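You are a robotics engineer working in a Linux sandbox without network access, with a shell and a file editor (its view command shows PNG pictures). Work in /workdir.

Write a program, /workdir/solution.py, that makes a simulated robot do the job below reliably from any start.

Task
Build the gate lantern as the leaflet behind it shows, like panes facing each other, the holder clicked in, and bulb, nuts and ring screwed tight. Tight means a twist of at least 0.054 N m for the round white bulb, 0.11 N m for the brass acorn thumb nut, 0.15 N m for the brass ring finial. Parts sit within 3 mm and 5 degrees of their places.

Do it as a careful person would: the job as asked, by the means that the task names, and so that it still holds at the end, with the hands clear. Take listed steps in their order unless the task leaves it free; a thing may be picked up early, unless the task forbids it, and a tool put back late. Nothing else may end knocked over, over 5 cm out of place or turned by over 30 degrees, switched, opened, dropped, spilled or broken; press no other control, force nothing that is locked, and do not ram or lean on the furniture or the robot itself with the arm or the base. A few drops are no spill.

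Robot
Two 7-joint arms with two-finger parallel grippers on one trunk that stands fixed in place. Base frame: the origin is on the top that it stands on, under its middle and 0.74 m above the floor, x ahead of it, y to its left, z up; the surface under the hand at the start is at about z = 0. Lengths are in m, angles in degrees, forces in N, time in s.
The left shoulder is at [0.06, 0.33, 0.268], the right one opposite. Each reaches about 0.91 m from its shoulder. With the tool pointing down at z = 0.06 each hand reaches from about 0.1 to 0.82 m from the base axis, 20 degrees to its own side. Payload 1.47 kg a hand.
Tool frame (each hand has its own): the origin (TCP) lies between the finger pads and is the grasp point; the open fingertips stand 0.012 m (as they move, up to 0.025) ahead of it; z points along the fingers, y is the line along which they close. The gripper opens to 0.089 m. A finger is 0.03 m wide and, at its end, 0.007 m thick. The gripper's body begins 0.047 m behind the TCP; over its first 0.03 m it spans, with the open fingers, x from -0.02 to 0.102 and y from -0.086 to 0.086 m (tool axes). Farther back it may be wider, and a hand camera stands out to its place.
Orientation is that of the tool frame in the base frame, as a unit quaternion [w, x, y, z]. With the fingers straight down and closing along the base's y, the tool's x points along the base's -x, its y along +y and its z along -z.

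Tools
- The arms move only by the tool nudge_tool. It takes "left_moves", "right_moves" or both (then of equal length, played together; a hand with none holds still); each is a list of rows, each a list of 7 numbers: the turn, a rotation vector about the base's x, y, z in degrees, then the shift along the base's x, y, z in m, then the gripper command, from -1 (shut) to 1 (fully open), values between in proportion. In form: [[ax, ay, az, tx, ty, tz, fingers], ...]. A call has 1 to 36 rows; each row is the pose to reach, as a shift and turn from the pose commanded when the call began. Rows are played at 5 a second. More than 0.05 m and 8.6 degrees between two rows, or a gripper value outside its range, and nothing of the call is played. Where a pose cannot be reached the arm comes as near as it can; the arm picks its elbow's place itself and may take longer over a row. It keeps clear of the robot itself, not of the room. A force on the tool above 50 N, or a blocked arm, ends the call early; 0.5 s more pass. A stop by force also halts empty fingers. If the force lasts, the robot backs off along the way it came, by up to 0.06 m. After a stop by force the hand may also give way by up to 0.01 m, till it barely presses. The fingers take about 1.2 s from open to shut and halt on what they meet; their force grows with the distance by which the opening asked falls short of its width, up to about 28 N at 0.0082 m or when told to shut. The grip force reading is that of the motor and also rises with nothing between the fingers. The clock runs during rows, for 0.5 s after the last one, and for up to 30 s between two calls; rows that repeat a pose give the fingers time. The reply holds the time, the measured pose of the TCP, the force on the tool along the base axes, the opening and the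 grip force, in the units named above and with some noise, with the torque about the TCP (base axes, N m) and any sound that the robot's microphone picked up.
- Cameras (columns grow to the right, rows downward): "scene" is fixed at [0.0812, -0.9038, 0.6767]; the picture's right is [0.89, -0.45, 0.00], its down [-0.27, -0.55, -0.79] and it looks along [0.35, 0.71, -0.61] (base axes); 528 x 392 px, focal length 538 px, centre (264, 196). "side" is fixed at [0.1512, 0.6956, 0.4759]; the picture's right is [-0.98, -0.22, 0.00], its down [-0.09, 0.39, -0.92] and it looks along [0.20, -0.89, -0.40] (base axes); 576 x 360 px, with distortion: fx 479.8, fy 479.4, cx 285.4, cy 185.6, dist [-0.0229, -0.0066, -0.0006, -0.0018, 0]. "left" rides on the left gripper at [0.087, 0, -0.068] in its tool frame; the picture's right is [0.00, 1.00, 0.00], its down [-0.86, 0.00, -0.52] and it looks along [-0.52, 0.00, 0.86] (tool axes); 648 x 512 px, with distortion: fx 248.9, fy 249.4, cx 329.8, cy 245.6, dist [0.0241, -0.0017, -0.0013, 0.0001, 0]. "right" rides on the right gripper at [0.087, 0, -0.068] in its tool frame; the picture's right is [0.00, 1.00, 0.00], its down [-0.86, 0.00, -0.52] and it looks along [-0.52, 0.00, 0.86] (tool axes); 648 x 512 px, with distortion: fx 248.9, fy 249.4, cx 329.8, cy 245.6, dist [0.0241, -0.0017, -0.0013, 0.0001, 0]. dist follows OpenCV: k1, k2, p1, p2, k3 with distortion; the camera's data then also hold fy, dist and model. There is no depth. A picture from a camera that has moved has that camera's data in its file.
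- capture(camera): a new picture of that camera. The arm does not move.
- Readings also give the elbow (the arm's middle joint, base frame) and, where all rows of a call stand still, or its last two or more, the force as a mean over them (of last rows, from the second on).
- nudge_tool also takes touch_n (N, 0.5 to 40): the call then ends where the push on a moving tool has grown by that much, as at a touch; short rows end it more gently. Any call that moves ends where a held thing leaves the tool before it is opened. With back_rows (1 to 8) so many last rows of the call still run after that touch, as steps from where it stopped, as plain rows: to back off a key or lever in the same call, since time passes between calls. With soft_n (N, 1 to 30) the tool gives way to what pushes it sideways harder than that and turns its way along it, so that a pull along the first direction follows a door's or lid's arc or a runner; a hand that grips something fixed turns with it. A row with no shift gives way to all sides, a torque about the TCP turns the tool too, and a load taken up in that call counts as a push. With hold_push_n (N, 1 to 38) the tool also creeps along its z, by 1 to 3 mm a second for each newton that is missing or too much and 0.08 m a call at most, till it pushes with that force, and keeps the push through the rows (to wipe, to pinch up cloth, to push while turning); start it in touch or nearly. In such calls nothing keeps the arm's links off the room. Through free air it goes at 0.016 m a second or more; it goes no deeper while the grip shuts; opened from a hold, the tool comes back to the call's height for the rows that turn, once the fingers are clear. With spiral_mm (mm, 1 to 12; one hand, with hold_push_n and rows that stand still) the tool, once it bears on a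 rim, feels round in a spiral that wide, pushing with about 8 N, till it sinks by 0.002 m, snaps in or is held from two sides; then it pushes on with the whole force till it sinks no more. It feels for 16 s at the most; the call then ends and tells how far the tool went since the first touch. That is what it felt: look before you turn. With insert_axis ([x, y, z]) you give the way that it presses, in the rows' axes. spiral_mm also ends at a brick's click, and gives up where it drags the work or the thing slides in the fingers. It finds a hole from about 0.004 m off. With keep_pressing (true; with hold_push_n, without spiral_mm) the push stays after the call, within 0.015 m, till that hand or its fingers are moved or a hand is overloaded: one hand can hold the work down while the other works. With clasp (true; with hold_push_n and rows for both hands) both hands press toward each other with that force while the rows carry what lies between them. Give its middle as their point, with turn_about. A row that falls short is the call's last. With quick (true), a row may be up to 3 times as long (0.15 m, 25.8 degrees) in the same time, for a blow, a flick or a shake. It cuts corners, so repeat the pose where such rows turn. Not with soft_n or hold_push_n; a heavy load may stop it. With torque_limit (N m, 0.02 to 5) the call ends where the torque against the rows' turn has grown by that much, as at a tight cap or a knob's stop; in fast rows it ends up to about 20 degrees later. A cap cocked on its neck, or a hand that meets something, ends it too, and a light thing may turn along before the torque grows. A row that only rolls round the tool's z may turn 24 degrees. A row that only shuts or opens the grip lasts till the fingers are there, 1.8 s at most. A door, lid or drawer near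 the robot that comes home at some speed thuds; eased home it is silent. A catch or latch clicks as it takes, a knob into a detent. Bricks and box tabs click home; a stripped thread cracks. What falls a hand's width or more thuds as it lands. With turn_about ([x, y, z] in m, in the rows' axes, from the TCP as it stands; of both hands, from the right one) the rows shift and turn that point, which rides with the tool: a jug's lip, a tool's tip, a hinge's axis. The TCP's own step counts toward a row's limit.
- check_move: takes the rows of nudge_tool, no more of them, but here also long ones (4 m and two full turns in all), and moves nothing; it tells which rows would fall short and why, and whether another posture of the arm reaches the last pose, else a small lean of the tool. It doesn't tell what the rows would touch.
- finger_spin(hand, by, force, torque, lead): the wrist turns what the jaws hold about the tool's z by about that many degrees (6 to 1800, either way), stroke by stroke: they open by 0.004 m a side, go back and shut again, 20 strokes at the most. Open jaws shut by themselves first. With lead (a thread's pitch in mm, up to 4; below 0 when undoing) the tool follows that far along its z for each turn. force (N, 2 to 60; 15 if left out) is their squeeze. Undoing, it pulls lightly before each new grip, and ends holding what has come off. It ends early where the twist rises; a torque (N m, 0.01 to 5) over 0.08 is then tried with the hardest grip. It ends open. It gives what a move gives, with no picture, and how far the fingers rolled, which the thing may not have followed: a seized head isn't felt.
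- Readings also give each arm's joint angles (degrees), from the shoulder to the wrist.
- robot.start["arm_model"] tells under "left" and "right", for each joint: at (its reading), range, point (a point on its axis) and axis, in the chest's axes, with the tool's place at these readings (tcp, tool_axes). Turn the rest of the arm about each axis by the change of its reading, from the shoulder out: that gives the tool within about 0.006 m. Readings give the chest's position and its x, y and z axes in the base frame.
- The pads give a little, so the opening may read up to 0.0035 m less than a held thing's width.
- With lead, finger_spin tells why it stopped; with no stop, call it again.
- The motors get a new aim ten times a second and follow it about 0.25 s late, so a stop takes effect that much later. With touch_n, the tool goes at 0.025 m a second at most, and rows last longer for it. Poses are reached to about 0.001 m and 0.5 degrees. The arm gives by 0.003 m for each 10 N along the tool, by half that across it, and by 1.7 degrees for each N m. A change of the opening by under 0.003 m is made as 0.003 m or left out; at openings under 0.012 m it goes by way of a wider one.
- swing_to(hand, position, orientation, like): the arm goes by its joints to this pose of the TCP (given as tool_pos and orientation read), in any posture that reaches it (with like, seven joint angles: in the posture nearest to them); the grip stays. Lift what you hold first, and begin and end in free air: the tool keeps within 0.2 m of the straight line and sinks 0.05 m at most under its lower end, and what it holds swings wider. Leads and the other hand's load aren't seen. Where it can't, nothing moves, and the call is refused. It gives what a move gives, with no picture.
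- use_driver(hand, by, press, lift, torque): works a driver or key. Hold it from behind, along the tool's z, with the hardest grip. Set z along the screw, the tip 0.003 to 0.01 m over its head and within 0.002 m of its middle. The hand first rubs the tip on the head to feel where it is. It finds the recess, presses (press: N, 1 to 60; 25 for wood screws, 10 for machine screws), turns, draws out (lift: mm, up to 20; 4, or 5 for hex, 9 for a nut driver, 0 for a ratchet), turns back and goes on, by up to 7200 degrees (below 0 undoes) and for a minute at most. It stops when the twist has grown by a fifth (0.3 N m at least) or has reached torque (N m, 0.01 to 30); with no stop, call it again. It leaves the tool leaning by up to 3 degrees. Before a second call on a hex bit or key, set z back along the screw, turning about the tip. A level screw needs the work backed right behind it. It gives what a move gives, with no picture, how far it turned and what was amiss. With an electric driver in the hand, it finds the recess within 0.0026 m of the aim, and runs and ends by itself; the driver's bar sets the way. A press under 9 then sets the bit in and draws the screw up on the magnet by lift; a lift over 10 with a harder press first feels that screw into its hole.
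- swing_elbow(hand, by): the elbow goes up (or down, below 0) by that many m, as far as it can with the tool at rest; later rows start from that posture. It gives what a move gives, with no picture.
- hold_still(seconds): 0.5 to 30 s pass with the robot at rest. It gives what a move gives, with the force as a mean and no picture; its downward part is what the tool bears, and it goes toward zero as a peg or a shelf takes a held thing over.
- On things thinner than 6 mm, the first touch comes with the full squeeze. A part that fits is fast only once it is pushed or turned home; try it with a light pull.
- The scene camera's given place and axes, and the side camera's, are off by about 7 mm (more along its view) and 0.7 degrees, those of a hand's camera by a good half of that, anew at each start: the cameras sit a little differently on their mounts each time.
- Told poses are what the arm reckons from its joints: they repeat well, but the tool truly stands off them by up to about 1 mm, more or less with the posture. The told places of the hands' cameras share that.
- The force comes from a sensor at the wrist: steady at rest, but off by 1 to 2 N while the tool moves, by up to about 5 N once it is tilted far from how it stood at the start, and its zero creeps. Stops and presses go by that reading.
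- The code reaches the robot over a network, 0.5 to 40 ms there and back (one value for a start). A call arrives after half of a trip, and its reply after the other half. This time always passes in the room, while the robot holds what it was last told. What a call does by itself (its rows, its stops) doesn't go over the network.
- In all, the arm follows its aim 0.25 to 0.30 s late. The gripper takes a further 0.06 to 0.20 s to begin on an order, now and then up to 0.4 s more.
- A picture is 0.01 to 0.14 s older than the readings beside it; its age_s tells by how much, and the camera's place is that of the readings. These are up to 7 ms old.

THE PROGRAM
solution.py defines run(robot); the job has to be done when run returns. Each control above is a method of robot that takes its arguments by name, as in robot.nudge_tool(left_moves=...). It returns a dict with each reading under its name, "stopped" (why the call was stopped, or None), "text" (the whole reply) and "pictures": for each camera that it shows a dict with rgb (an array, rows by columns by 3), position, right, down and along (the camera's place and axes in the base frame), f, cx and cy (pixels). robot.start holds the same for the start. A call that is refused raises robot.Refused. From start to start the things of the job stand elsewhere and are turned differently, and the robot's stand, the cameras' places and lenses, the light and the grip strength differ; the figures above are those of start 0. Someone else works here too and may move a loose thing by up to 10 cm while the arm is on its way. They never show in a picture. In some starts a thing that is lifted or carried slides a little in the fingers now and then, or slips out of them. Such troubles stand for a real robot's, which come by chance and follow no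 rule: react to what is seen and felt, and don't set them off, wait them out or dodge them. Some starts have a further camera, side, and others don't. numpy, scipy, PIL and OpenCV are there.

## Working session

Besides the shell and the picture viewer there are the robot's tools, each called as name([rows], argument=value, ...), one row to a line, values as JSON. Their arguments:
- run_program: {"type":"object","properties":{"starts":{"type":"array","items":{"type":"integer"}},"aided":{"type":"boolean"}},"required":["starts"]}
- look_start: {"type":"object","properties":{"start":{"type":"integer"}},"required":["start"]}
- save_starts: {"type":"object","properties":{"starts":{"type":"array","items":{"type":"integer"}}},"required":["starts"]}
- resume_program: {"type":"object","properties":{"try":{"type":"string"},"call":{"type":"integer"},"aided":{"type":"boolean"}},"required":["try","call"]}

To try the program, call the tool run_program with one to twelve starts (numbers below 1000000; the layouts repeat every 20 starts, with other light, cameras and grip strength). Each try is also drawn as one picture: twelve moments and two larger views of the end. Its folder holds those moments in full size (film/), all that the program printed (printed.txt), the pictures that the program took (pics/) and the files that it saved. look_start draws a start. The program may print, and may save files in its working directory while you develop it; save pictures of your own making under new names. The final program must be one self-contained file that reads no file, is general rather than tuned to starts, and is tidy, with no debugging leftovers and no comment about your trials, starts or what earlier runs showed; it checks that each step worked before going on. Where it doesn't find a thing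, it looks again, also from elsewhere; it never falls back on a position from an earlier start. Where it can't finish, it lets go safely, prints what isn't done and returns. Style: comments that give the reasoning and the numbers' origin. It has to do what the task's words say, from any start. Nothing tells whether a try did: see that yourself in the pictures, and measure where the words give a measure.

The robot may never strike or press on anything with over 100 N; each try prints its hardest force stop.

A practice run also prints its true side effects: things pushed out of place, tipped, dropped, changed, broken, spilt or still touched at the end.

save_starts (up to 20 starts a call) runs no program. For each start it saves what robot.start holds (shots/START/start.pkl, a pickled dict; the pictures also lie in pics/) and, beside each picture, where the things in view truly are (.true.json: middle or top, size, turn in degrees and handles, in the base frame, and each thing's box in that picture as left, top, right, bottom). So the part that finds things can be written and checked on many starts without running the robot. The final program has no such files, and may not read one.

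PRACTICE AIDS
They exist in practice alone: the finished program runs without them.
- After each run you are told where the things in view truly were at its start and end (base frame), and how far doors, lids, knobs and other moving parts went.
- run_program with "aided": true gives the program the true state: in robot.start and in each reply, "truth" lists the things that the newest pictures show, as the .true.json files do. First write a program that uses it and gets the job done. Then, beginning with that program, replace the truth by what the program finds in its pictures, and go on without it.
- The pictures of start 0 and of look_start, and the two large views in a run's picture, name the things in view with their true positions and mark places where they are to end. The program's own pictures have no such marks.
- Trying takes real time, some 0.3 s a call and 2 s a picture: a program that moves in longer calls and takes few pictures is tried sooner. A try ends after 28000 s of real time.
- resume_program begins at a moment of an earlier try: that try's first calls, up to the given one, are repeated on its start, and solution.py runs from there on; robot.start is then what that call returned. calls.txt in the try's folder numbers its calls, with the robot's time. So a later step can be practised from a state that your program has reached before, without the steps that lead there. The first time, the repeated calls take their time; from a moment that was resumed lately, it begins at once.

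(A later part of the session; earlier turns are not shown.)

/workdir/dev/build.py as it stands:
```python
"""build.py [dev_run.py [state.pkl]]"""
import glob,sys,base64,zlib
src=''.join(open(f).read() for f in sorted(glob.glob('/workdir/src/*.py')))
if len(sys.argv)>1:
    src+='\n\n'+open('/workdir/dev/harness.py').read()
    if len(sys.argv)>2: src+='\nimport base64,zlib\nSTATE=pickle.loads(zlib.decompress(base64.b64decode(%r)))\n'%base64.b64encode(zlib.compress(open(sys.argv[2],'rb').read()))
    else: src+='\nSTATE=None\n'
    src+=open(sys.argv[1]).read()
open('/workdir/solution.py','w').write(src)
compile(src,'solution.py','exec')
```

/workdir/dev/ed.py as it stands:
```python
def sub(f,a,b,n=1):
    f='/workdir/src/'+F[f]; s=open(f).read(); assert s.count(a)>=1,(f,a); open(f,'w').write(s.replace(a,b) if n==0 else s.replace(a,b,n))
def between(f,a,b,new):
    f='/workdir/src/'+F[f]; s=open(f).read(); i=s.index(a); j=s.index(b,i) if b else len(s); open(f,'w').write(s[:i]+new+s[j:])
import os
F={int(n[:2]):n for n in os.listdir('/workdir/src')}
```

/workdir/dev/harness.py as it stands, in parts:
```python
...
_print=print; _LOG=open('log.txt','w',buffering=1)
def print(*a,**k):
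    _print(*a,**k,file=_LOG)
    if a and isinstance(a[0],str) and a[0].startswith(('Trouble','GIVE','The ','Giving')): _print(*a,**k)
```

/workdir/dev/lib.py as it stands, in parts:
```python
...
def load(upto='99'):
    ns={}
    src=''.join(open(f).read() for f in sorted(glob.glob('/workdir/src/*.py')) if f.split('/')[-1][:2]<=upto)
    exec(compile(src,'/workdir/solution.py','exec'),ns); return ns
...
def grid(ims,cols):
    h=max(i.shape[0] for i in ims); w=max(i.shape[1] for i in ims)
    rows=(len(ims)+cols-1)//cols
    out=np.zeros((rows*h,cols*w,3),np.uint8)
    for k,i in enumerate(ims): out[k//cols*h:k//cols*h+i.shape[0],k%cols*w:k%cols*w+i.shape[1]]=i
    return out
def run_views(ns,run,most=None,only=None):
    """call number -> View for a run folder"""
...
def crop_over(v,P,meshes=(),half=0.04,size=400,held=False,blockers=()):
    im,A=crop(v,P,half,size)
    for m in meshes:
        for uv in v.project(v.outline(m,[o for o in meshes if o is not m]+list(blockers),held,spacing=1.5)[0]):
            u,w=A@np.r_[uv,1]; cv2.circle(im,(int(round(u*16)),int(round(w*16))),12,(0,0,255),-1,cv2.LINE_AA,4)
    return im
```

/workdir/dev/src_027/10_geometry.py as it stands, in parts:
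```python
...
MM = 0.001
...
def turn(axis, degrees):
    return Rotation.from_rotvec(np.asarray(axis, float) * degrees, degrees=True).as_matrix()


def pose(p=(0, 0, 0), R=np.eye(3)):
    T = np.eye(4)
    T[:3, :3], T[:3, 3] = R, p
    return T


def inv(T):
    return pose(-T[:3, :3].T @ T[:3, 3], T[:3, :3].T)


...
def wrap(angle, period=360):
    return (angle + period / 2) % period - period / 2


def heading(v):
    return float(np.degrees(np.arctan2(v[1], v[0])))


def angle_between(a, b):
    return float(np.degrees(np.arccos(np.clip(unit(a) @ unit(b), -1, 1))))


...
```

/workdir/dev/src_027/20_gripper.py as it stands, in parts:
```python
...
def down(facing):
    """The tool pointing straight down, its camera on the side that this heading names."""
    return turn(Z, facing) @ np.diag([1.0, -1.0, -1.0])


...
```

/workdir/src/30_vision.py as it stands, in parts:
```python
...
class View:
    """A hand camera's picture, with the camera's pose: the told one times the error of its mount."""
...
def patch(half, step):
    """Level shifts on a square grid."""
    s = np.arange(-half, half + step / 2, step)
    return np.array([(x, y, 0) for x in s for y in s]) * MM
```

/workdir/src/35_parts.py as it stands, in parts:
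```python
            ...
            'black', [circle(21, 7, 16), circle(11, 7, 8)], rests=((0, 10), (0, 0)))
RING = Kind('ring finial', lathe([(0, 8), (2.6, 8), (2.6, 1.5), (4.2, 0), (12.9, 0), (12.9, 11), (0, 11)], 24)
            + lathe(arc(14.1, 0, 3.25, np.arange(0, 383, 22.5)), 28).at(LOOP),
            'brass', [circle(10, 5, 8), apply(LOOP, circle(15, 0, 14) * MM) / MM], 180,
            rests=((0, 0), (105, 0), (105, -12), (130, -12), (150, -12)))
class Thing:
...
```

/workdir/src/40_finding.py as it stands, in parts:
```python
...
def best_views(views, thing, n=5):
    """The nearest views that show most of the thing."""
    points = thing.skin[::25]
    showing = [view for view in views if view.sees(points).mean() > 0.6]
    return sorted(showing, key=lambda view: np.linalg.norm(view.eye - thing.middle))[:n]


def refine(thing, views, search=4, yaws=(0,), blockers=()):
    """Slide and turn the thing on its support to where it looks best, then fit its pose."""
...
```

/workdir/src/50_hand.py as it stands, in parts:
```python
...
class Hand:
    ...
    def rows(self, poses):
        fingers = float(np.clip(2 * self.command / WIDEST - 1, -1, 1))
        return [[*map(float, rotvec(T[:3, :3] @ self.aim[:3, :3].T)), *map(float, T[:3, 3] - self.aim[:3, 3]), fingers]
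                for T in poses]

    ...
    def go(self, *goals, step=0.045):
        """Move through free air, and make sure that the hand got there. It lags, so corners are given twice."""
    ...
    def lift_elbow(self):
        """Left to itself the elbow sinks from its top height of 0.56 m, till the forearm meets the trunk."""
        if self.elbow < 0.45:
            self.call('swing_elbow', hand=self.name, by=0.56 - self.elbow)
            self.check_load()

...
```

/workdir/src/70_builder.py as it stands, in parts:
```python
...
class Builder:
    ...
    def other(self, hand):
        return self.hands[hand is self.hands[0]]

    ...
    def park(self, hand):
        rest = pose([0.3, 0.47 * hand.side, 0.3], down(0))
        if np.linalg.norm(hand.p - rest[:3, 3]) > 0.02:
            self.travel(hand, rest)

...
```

View /workdir/v/ringh.png

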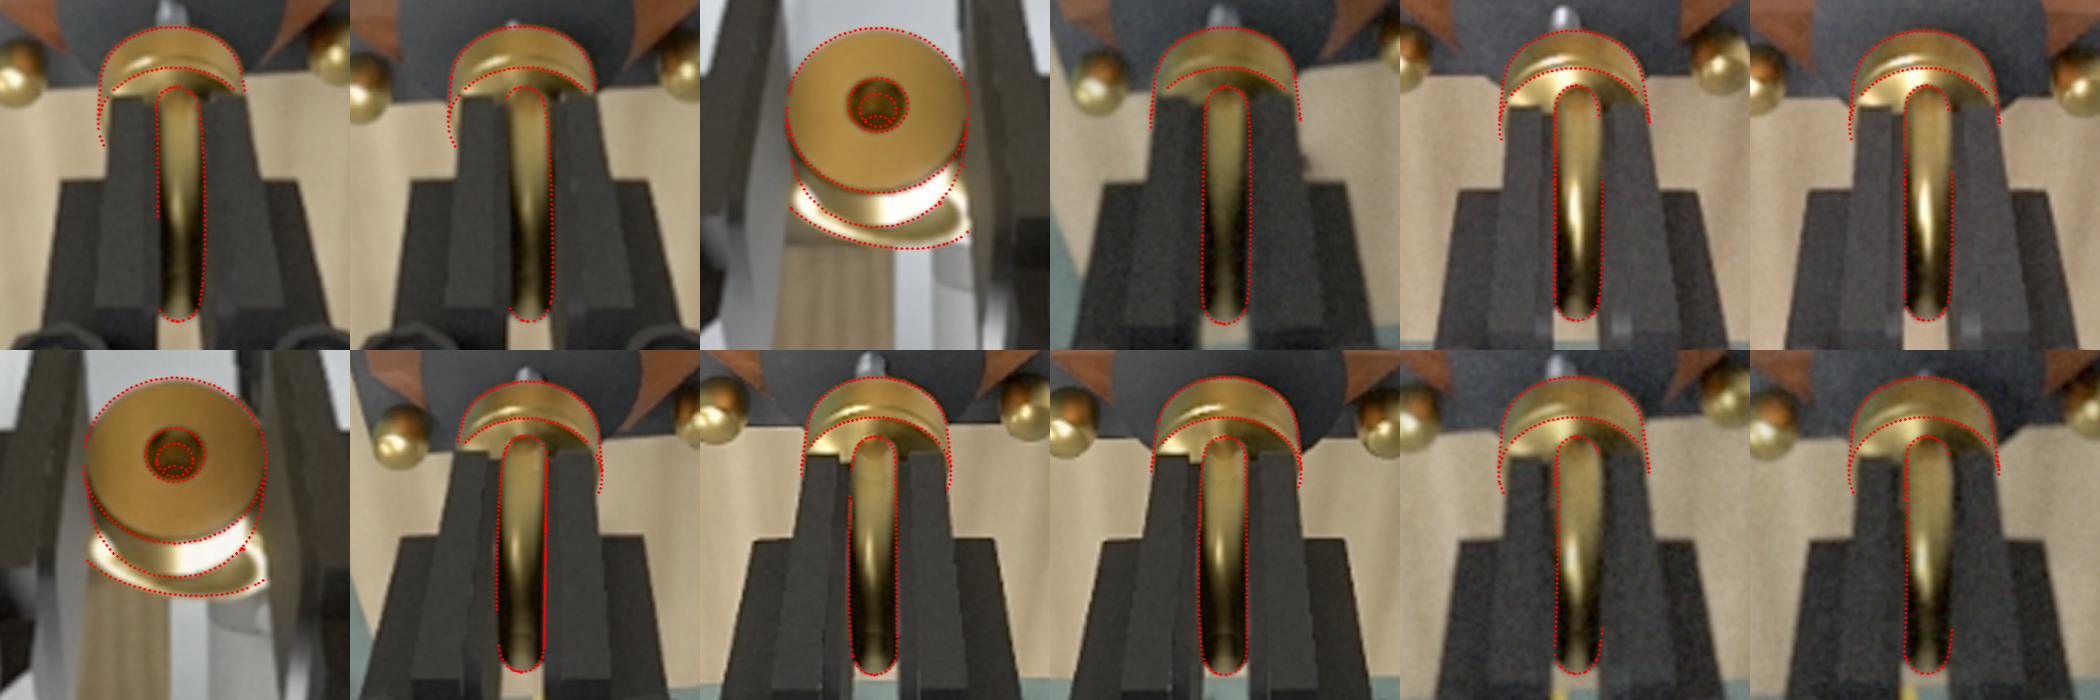

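```bash
cd /workdir/dev; cat > e2.py <<'E'
from ed import *
sub(35,"(12.9, 0), (12.9, 11), (0, 11)], 24)","(12.9, 0), (12.9, 11), (0, 16)], 24)")
E
python e2.py
cat > q3.py <<'E'
from lib import *
import sys,glob,json,re,time
ns=load(); globals().update({k:v for k,v in ns.items() if k not in('grid',)})
from lib import grid
data={}
for d in sorted(glob.glob('/workdir/runs/03[02]_*')):
    run=d.split('/')[-1]
    sts=sorted(glob.glob(f'{d}/state_18_*.pkl'),key=lambda f:int(f[:-4].split('_')[-1]))
    if not sts: continue
    st=pickle.load(open(sts[0],'rb')); T=[T for k,T in st['site']['loose'] if k=='ring finial']
    if not T: continue
    L=pickle.load(open(f'{d}/looks.pkl','rb'))
    hover=[]
    for l in L:
        if l['n']>st['n']:
            if l['load'] or l['opening']>0.08: break
            hover.append(l['n'])
    early=[l['n'] for l in L if l['n']<45 and l['opening']>0.08]
    V=run_views(ns,run,only=hover+early)
    th=Thing(RING,T[0])
    far=best_views([V[n] for n in early],th)
    def pack(v): return dict(told=v.told,T=v.T,raw=v.raw,focal=v.focal,centre=v.centre,dist=v.dist,opening=v.opening,wood=v.wood)
    data[run]=dict(T=T[0],far=[pack(v) for v in far],hover=[pack(V[n]) for n in hover])
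    print(run,len(far),len(hover),round(angle_between(T[0][:3,2],Z)))
pickle.dump(data,open('/tmp/rings.pkl','wb'))
E
python q3.py
```

```text
030_start23 5 1 102
030_start27 5 1 129
030_start29 5 1 106
030_start36 5 1 105
032_start41 5 1 105
032_start42 5 1 107
032_start44 5 1 105
032_start45 5 1 104
032_start48 5 1 104
032_start52 5 2 128
032_start53 5 1 104
032_start57 5 1 105
032_start59 5 1 108
```

```bash
cd /workdir/dev; cat > q4.py <<'E'
from lib import *
import sys,glob,json,re,time
ns=load(); globals().update({k:v for k,v in ns.items() if k not in('grid',)})
from lib import grid
data=pickle.load(open('/tmp/rings.pkl','rb'))
def un(d):
    t=d['told']; pic=dict(right=t[:3,0],down=t[:3,1],along=t[:3,2],position=t[:3,3],f=d['focal'][0],fy=d['focal'][1],cx=d['centre'][0]+.5,cy=d['centre'][1]+.5,dist=d['dist'],rgb=d['raw'])
    v=View(pic,inv(t)@d['T'],d['opening']); v.wood=d['wood']; v.raw=d['raw']; return v
def multi(th,views,search,yaws,spins,top=1):
    kind,shifts=th.kind,patch(search,1)
    out=[refine(Thing(kind,th.T@pose(R=turn(Z,s))),views,search,yaws) for s in spins]
    return max(out,key=lambda t:t.merit)
def diff(a,b):
    D=inv(b.T)@a.T; return f'{((a.T-b.T)[:3,3]/MM).round(1)} ax {angle_between(a.T[:3,2],b.T[:3,2]):.0f} sp {wrap(heading(D[:3,0]),180):.0f} m {a.merit:.2f}'
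ims=[]
for run,d in data.items():
    far,hov=[un(x) for x in d['far']],[un(x) for x in d['hover']]
    th=Thing(RING,d['T'])
    ref=multi(th,far+hov*2,5,(-12,-6,0,6,12),range(-60,61,15)); ref=refine(ref,far+hov*2,2)
    t0=time.time(); s=multi(th,far,5,(-6,0,6),(-40,-20,0,20,40)); t1=time.time()
    print(run,'tilt',round(angle_between(ref.T[:3,2],Z)),'spin',round(90-angle_between(ref.T[:3,1],Z)),round(ref.merit,2))
    print('   old survey',diff(th,ref)); print('   new survey',diff(s,ref),round(t1-t0,1))
    print('   old hover ',diff(refine(th,hov[:1],5,(-4,-2,0,2,4)),ref))
    print('   new hover ',diff(refine(s,hov[:1],5,(-4,-2,0,2,4)),ref))
    ims.append(crop_over(hov[0],ref.middle,[ref.mesh],half=0.035,size=300))
cv2.imwrite('../v/rings.png',grid(ims,7))
E
python q4.py
```

```text
030_start23 tilt 103 spin 4 0.61
   old survey [ 0.3 -0.5 -0.6] ax 1 sp 1 m 1.00
   new survey [ 0.2 -0.4 -0.4] ax 2 sp -5 m 0.50 0.4
   old hover  [ 0.9 -0.6  2.5] ax 3 sp -5 m 0.70
   new hover  [ 1.  -0.7  2.7] ax 3 sp -6 m 0.69
030_start27 tilt 125 spin 13 0.5
   old survey [-1.   0.3  1.7] ax 5 sp -8 m 1.00
   new survey [-0.2 -0.4  1.6] ax 2 sp -3 m 0.50 0.5
   old hover  [-1.6  2.2 -1.8] ax 6 sp 0 m 0.62
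   new hover  [-1.4  1.9 -1.3] ax 5 sp 1 m 0.63
030_start29 tilt 104 spin 8 0.57
   old survey [-0.2  0.5  0.4] ax 3 sp -0 m 1.00
   new survey [-0.2  0.   0.1] ax 1 sp -0 m 0.46 0.4
   old hover  [ 0.   0.  -0.2] ax 1 sp 1 m 0.67
   new hover  [-0.   0.  -0.1] ax 0 sp 1 m 0.67
030_start36 tilt 106 spin 2 0.55
   old survey [-0.6 -0.8  0.1] ax 1 sp 2 m 1.00
   new survey [-0.2  1.2  0.8] ax 1 sp -3 m 0.50 0.5
   old hover  [ 1.1 -0.1  1.2] ax 2 sp 15 m 0.61
   new hover  [-0.9 -0.3 -1.8] ax 2 sp 5 m 0.65
032_start41 tilt 106 spin 7 0.61
   old survey [-1.1 -0.2 -0.5] ax 2 sp -9 m 1.00
   new survey [-1.4 -0.3  0.2] ax 3 sp -3 m 0.58 0.4
   old hover  [-0.6  1.3 -1.8] ax 2 sp -4 m 0.64
   new hover  [ 0.3 -0.5  0.5] ax 0 sp 0 m 0.66
032_start42 tilt 107 spin -9 0.55
   old survey [ 0.2  0.4 -0.5] ax 2 sp 3 m 1.00
   new survey [-0.2  2.1  0.1] ax 3 sp 1 m 0.55 0.4
   old hover  [-0.  -3.1 -3.1] ax 0 sp 0 m 0.68
   new hover  [-0.  -3.1 -3.1] ax 0 sp 0 m 0.69
032_start44 tilt 106 spin -8 0.52
   old survey [0.2 1.4 0.4] ax 3 sp 7 m 1.00
   new survey [0.2 1.  0.1] ax 2 sp 12 m 0.50 0.4
   old hover  [-0.3 -0.1 -0.4] ax 2 sp 7 m 0.56
   new hover  [-0.7  0.1 -0.9] ax 2 sp 8 m 0.56
032_start45 tilt 106 spin 7 0.56
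   old survey [-0.2  1.2 -1.2] ax 2 sp -3 m 1.00
   new survey [-0.7 -0.6  0.1] ax 2 sp -6 m 0.59 0.4
   old hover  [ 0.4  0.4 -0.6] ax 1 sp -2 m 0.62
   new hover  [ 0.3  0.3 -0.8] ax 1 sp -2 m 0.61
032_start48 tilt 103 spin 6 0.56
   old survey [ 0.1  0.3 -0. ] ax 1 sp 1 m 1.00
   new survey [-0.3  0.4 -1. ] ax 1 sp -11 m 0.53 0.5
   old hover  [ 1.4 -0.5  2.4] ax 3 sp 9 m 0.63
   new hover  [ 0.1 -0.7  0. ] ax 2 sp -14 m 0.62
032_start52 tilt 121 spin -29 0.64
   old survey [-0.6 -0.2  0.7] ax 8 sp 27 m 1.00
   new survey [-0.2 -0.1  0.3] ax 4 sp 9 m 0.58 0.4
   old hover  [-1.   1.2 -1.1] ax 6 sp 27 m 0.55
   new hover  [-0.1 -0.1  0.1] ax 0 sp -0 m 0.73
032_start53 tilt 106 spin -3 0.58
   old survey [ 1.2 -0.5 -0.2] ax 2 sp -2 m 1.00
   new survey [-0.7  0.3  0.9] ax 1 sp 4 m 0.54 0.5
   old hover  [-0.3 -2.4 -3.4] ax 2 sp -4 m 0.68
   new hover  [-0.1 -1.  -1.5] ax 1 sp 2 m 0.64
032_start57 tilt 106 spin 9 0.58
   old survey [ 2.9  0.2 -1.5] ax 1 sp 3 m 1.00
   new survey [0.7 0.2 0.2] ax 1 sp -9 m 0.56 0.4
   old hover  [ 0.1 -0.3  0.3] ax 1 sp 2 m 0.61
   new hover  [ 0.1 -0.9  1. ] ax 0 sp -4 m 0.58
032_start59 tilt 109 spin -5 0.5
   old survey [1.1 0.4 1.8] ax 1 sp -2 m 1.00
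   new survey [-0.5 -0.4  1.2] ax 2 sp -1 m 0.40 0.4
   old hover  [ 0.  0. -0.] ax 0 sp 0 m 0.64
   new hover  [-0.  -0.1 -0.1] ax 1 sp 2 m 0.64
```

View /workdir/v/rings.png

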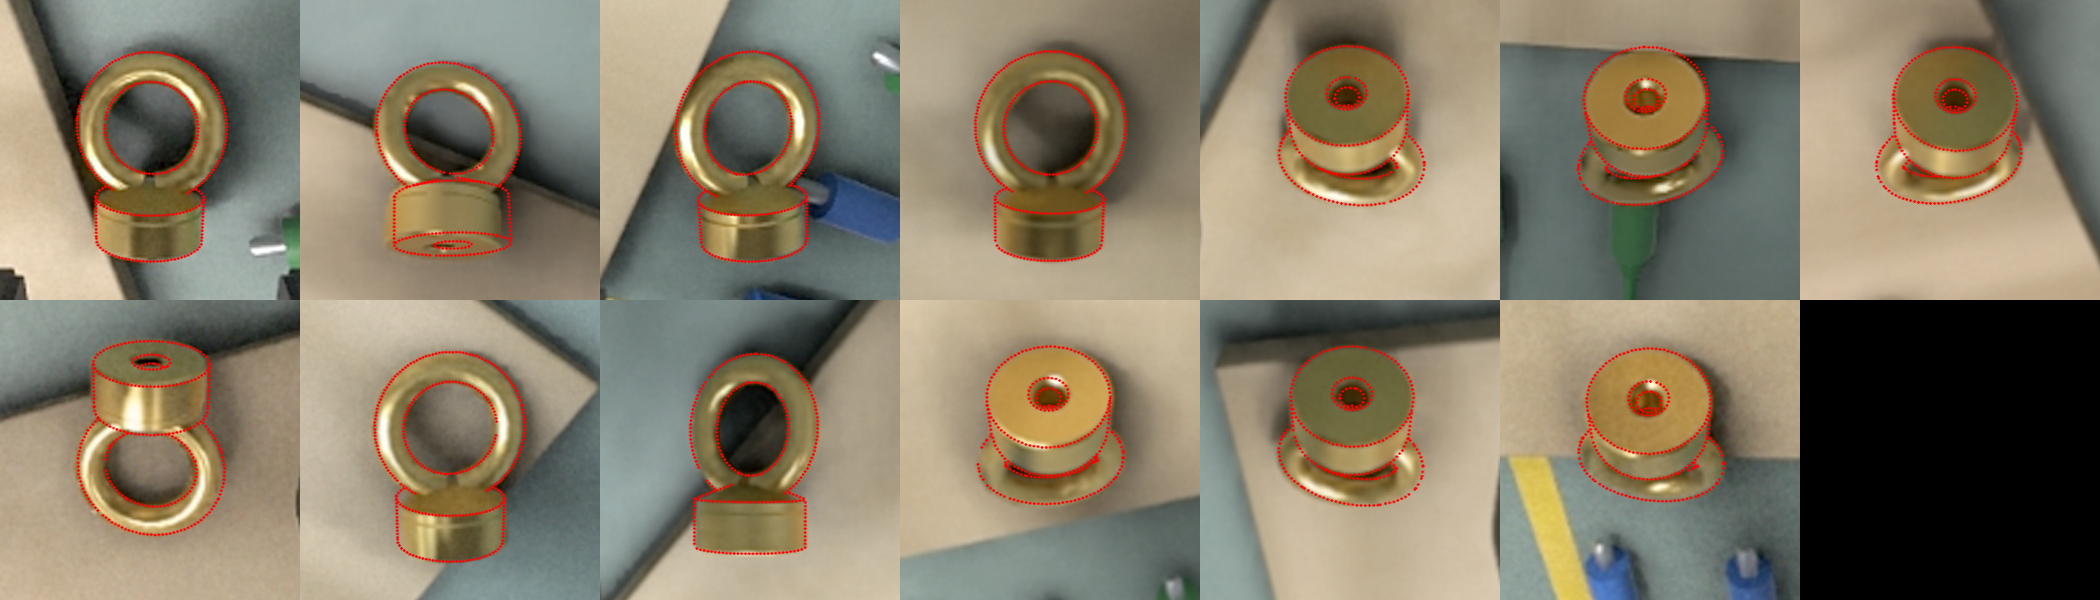

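```bash
cd /workdir; grep -n "robot's body" runs/03*/log.txt | cut -c1-330; grep -n -A12 "SEAT 11" runs/032_start45/log.txt | cut -c1-330
```

```text
runs/030_start27/log.txt:703:   [449] t=996.4 nudge r 5 {'touch_n': 4.0} p=[246.3, -189.8, 63.2] F=[0.6, 0.1, 0.1] Mz=0.01 w=28.8/0.0 j=[-78, 93, 102, 168, -79, 95, 90] ez=0.26 right hand out of reach, approached as far as the arm can: row 1 (row 1: the arm would meet the robot's body; short by 0.004 m and 0.0 degrees)
runs/030_start27/log.txt:748:   [486] t=1068.7 nudge r 5 {'touch_n': 4.0} p=[245.8, -189.4, 63.4] F=[0.9, 0.6, -0.1] Mz=0.01 w=28.8/0.1 j=[-76, 101, 101, 168, -82, 104, 77] ez=0.22 right hand out of reach, approached as far as the arm can: row 1 (row 1: the arm would meet the robot's body; short by 0.005 m and 0.0 degrees)
runs/030_start27/log.txt:793:   [523] t=1139.6 nudge r 5 {'touch_n': 4.0} p=[245.7, -189.7, 58.5] F=[1.1, 0.8, -0.1] Mz=0.01 w=28.8/0.0 j=[-77, 98, 100, 168, -82, 100, 61] ez=0.24 right hand out of reach, approached as far as the arm can: row 2 (row 2: the arm would meet the robot's body; short by 0.004 m and 0.0 degrees)
runs/030_start27/log.txt:838:   [560] t=1212.4 nudge r 5 {'touch_n': 4.0} p=[245.6, -190.4, 63.2] F=[0.6, 0.7, 0.0] Mz=0.01 w=28.8/0.1 j=[-77, 97, 101, 168, -81, 100, 1] ez=0.24 right hand out of reach, approached as far as the arm can: row 1 (row 1: the arm would meet the robot's body; short by 0.004 m and 0.0 degrees)
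runs/032_start45/log.txt:397:   [242] t=454.9 nudge r 3 {'touch_n': 4.0} p=[249.4, -269.1, 67.5] F=[0.3, 0.3, -0.6] Mz=0.03 w=36.8/0.2 j=[4, -46, 24, 181, 24, 45, 93] ez=0.51 right hand out of reach, approached as far as the arm can: row 1 (row 1: the arm would meet the robot's body; short by 0.004 m and 0.0 degrees)
385:== SEAT 11 top frame
386-  grip right 5.8 3.0 0.52  -102 12 [46.5 -0.  26.1] [-0. -0. -1.] [-0. -1.  0.]
387-   [236] t=444.7 nudge l 16  p=[300.9, 470.2, 300.3] F=[0.0, 0.1, 0.3] Mz=0.01 w=49.9/0.0 j=[-8, -42, -16, 139, -10, 82, -19] ez=0.52 
388-   [237] t=448.4 nudge r 16  p=[340.1, -268.7, 71.0] F=[0.4, 0.2, -0.1] Mz=0.02 w=56.8/0.1 j=[-31, -25, 50, 164, 32, 38, 79] ez=0.55 
389-   [238] capture right
390-  seen [ 1.3 -0.4  0. ] [ 0.  -0.   0.2] 0.66
391-  grip right 6.0 3.0 0.23  -107 12 [-46.5   0.   26.1] [ 0. -0. -1.] [-0. -1.  0.]
392-   [239] t=452.4 nudge r 11  p=[249.0, -270.7, 69.5] F=[0.5, -0.1, -0.7] Mz=0.02 w=56.8/0.1 j=[3, -46, 23, 181, 24, 46, 92] ez=0.50 
393-   [240] capture right
394-  seen [-0.7 -0.2  0. ] [ 0.  -0.  -0.2] 0.63
395-  grip right 6.0 3.0 0.23  -108 12 [-46.5   0.   26.1] [ 0.  0. -1.] [-0. -1.  0.]
396-   [241] t=454.1 nudge r 3  p=[249.3, -269.1, 68.7] F=[0.6, 0.4, -0.4] Mz=0.03 w=36.8/0.1 j=[4, -46, 24, 181, 24, 45, 93] ez=0.51 
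397-   [242] t=454.9 nudge r 3 {'touch_n': 4.0} p=[249.4, -269.1, 67.5] F=[0.3, 0.3, -0.6] Mz=0.03 w=36.8/0.2 j=[4, -46, 24, 181, 24, 45, 93] ez=0.51 right hand out of reach, approached as far as the arm can: row 1 (row 1: the arm would meet the robot's body; short by 0.004 m and 0.0 degrees)
--
436:== SEAT 11 top frame
437-  grip right 6.0 3.0 0.07  78 12 [46.5 -0.8 27.9] [-0.    0.14 -0.99] [0.   0.99 0.14]
438-   [277] t=530.7 nudge r 16  p=[341.6, -272.7, 78.2] F=[0.5, 0.3, 0.0] Mz=0.04 w=56.8/0.1 j=[20, -20, -14, 166, 5, 34, -88] ez=0.56 
439-   [278] capture right
440-  seen [-0.2 -0.   0. ] [ 0.   0.  -0.1] 0.76
441-  grip right 6.0 3.0 0.07  78 12 [46.5 -0.8 27.9] [-0.    0.14 -0.99] [0.   0.99 0.14]
442-   [279] t=532.3 nudge r 3  p=[341.0, -272.8, 76.9] F=[0.9, 0.1, -0.2] Mz=0.05 w=36.8/0.0 j=[20, -20, -14, 166, 5, 33, -88] ez=0.56 
443-   [280] t=533.9 nudge r 5 {'touch_n': 4.0} p=[340.7, -269.7, 56.2] F=[0.8, 0.4, -0.3] Mz=0.04 w=36.8/0.0 j=[22, -15, -14, 166, 8, 28, -89] ez=0.56 
444-   [281] t=535.2 nudge r 1  p=[340.6, -269.8, 56.2] F=[0.7, -0.1, -0.7] Mz=0.05 w=24.8/23.8 j=[22, -16, -15, 166, 9, 28, -90] ez=0.56 
445-   [282] t=536.6 nudge r 4  p=[340.9, -270.0, 86.7] F=[0.7, 0.3, -1.8] Mz=0.04 w=24.8/23.8 j=[20, -22, -13, 165, 5, 36, -87] ez=0.56 
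446-  place score 6.0
447-   [283] t=540.9 nudge r 19  p=[298.4, -150.9, 180.1] F=[0.7, 0.2, -1.5] Mz=0.02 w=24.8/23.6 j=[6, -44, 34, 158, 22, 55, 20] ez=0.51 
448-   [284] capture right
```

```bash
cd /workdir; cat > dev/r5.py <<'E'
def run(robot):
    import re
    b=Builder(robot); out=[]
    for hand in b.hands:
        b.park(b.other(hand))
        for az in (0,20,40):
            for roll in (-140,-105,-70,0,70,105,140):
                a=-az*hand.side
                def P(d,z): return pose([*(hand.shoulder+d*turn(Z,a)[:2,0]),z],down(a+roll))
                hand.go(P(0.3,0.3)); hand.lift_elbow()
                res=[]
                for z in (0.04,0.11):
                    ds=np.arange(0.29,0.12,-0.006)
                    poses=[P(0.3,0.2),P(0.3,z)]+[P(d,z) for d in ds]
                    t=robot.check_move(**{hand.name+'_moves':hand.rows(poses)})['text']
                    m=re.search(r'row (\d+)',t)
                    res.append((round(float(ds[max(int(m.group(1))-3,0)]),3) if m else None,'body' in t[:260]))
                    if roll==-105 and az==20: _print(t[:400])
                _print(hand.name,az,roll,res)
E
python dev/build.py dev/r5.py
```

```text
(no output)
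```

run_program(starts=[45], aided=true)

```text
start 45: the program ran to its end; ended at 125 s after 133 calls; force stops 0; side effects: none; picture: runs/033_start45/film.png
truly, at the start (base frame, m): silver cone reflector middle [0.285, 0.03, 0.032], turned -90.0 degrees; grooved corner post middle [0.205, 0.105, 0.06], turned -90.0 degrees; amber pane middle [0.205, 0.195, 0.056], turned -90.0 degrees; grooved corner post middle [0.275, 0.105, 0.06], turned -90.0 degrees; opal pane middle [0.275, 0.195, 0.056], turned -90.0 degrees; grooved corner post middle [0.345, 0.105, 0.06], turned -90.0 degrees; amber pane middle [0.345, 0.195, 0.056], turned -90.0 degrees; grooved corner post middle [0.415, 0.105, 0.06], turned -90.0 degrees; opal pane middle [0.415, 0.195, 0.056], turned -90.0 degrees; square top frame middle [0.295, -0.27, 0.031], turned -90.0 degrees; copper lantern roof middle [0.42, -0.27, 0.047], turned -90.0 degrees; black rain disc middle [0.29, -0.395, 0.027], turned -90.0 degrees; ivory lamp holder middle [0.205, 0.02, 0.035], turned -90.0 degrees; round white bulb middle [0.365, 0.025, 0.049], turned -90.0 degrees; brass acorn thumb nut middle [0.195, -0.23, 0.021], turned -90.0 degrees; brass acorn thumb nut middle [0.195, -0.285, 0.021], turned -90.0 degrees
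truly, at the end (base frame, m): silver cone reflector middle [0.285, 0.03, 0.032], turned -90.0 degrees; grooved corner post middle [0.205, 0.105, 0.06], turned -90.0 degrees; amber pane middle [0.205, 0.195, 0.056], turned -90.0 degrees; grooved corner post middle [0.275, 0.105, 0.06], turned -90.0 degrees; opal pane middle [0.275, 0.195, 0.056], turned -90.0 degrees; grooved corner post middle [0.345, 0.105, 0.06], turned -90.0 degrees; amber pane middle [0.345, 0.195, 0.056], turned -90.0 degrees; grooved corner post middle [0.415, 0.105, 0.06], turned -90.0 degrees; opal pane middle [0.415, 0.195, 0.056], turned -90.0 degrees; square top frame middle [0.295, -0.27, 0.031], turned -90.0 degrees; copper lantern roof middle [0.42, -0.27, 0.047], turned -90.0 degrees; black rain disc middle [0.29, -0.395, 0.027], turned -90.0 degrees; ivory lamp holder middle [0.205, 0.02, 0.035], turned -90.0 degrees; round white bulb middle [0.365, 0.025, 0.049], turned -90.0 degrees; brass acorn thumb nut middle [0.195, -0.23, 0.021], turned -90.0 degrees; brass acorn thumb nut middle [0.195, -0.285, 0.021], turned -90.0 degrees
(0.164, False), (0.14, True)]
right 0 0 [(0.164, False), (0.122, False)]
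right 0 70 [(0.164, False), (0.14, True)]
right 0 105 [(0.164, False), (0.146, True)]
right 0 140 [(0.164, False), (0.122, False)]
right 20 -140 [(0.188, True), (0.146, False)]
right hand would fall short: row 21, 24, 25, 26, 27, 28, 29, 30, 31 (row 21: the arm would meet the robot's body; short by 0.006 m and 0.0 degrees; no clear posture reaches the last pose from here)
right hand would fall short: row 27, 28, 29, 30, 31 (row 27: the arm would meet the robot's body; short by 0.005 m and 0.0 degrees; no clear posture reaches the last pose from here)
right 20 -105 [(0.182, True), (0.146, True)]
right 20 -70 [(0.182, True), (0.14, True)]
right 20 0 [(0.164, False), (0.122, False)]
right 20 70 [(0.164, False), (0.14, True)]
right 20 105 [(0.164, False), (0.146, True)]
right 20 140 [(0.164, False), (0.122, False)]
right 40 -140 [(0.188, True), (0.146, False)]
right 40 -105 [(0.164, False), (0.146, True)]
right 40 -70 [(0.164, False), (0.14, True)]
right 40 0 [(0.164, False), (0.122, False)]
right 40 70 [(0.164, False), (0.14, True)]
right 40 105 [(0.164, False), (0.14, True)]
right 40 140 [(0.164, False), (0.122, False)]
left 0 -140 [(0.164, False), (0.122, False)]
left 0 -105 [(0.164, False), (0.146, True)]
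left 0 -70 [(0.164, False), (0.14, True)]
left 0 0 [(0.164, False), (0.122, False)]
left 0 70 [(0.164, False), (0.14, True)]
left 0 105 [(0.176, True), (0.146, True)]
left 0 140 [(0.188, True), (0.146, False)]
left 20 -140 [(0.164, False), (0.122, False)]
left hand would fall short: row 24, 25, 26, 27, 28, 29, 30, 31 (row 24: joint 2, 4 at its end (1 is at the shoulder); short by 0.008 m and 0.0 degrees; no clear posture reaches the last pose from here)
left hand would fall short: row 27, 28, 29, 30, 31 (row 27: the arm would meet the robot's body; short by 0.004 m and 0.0 degrees; no clear posture reaches the last pose from here)
left 20 -105 [(0.164, False), (0.146, True)]
left 20 -70 [(0.164, False), (0.14, True)]
left 20 0 [(0.164, False), (0.122, False)]
left 20 70 [(0.176, True), (0.14, True)]
left 20 105 [(0.176, True), (0.146, True)]
left 20 140 [(0.188, True), (0.146, False)]
left 40 -140 [(0.164, False), (0.122, False)]
left 40 -105 [(0.164, False), (0.14, True)]
left 40 -70 [(0.164, False), (0.14, True)]
left 40 0 [(0.164, False), (0.122, False)]
left 40 70 [(0.176, True), (0.14, True)]
left 40 105 [(0.176, True), (0.146, True)]
left 40 140 [(0.188, True), (0.146, False)]
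```

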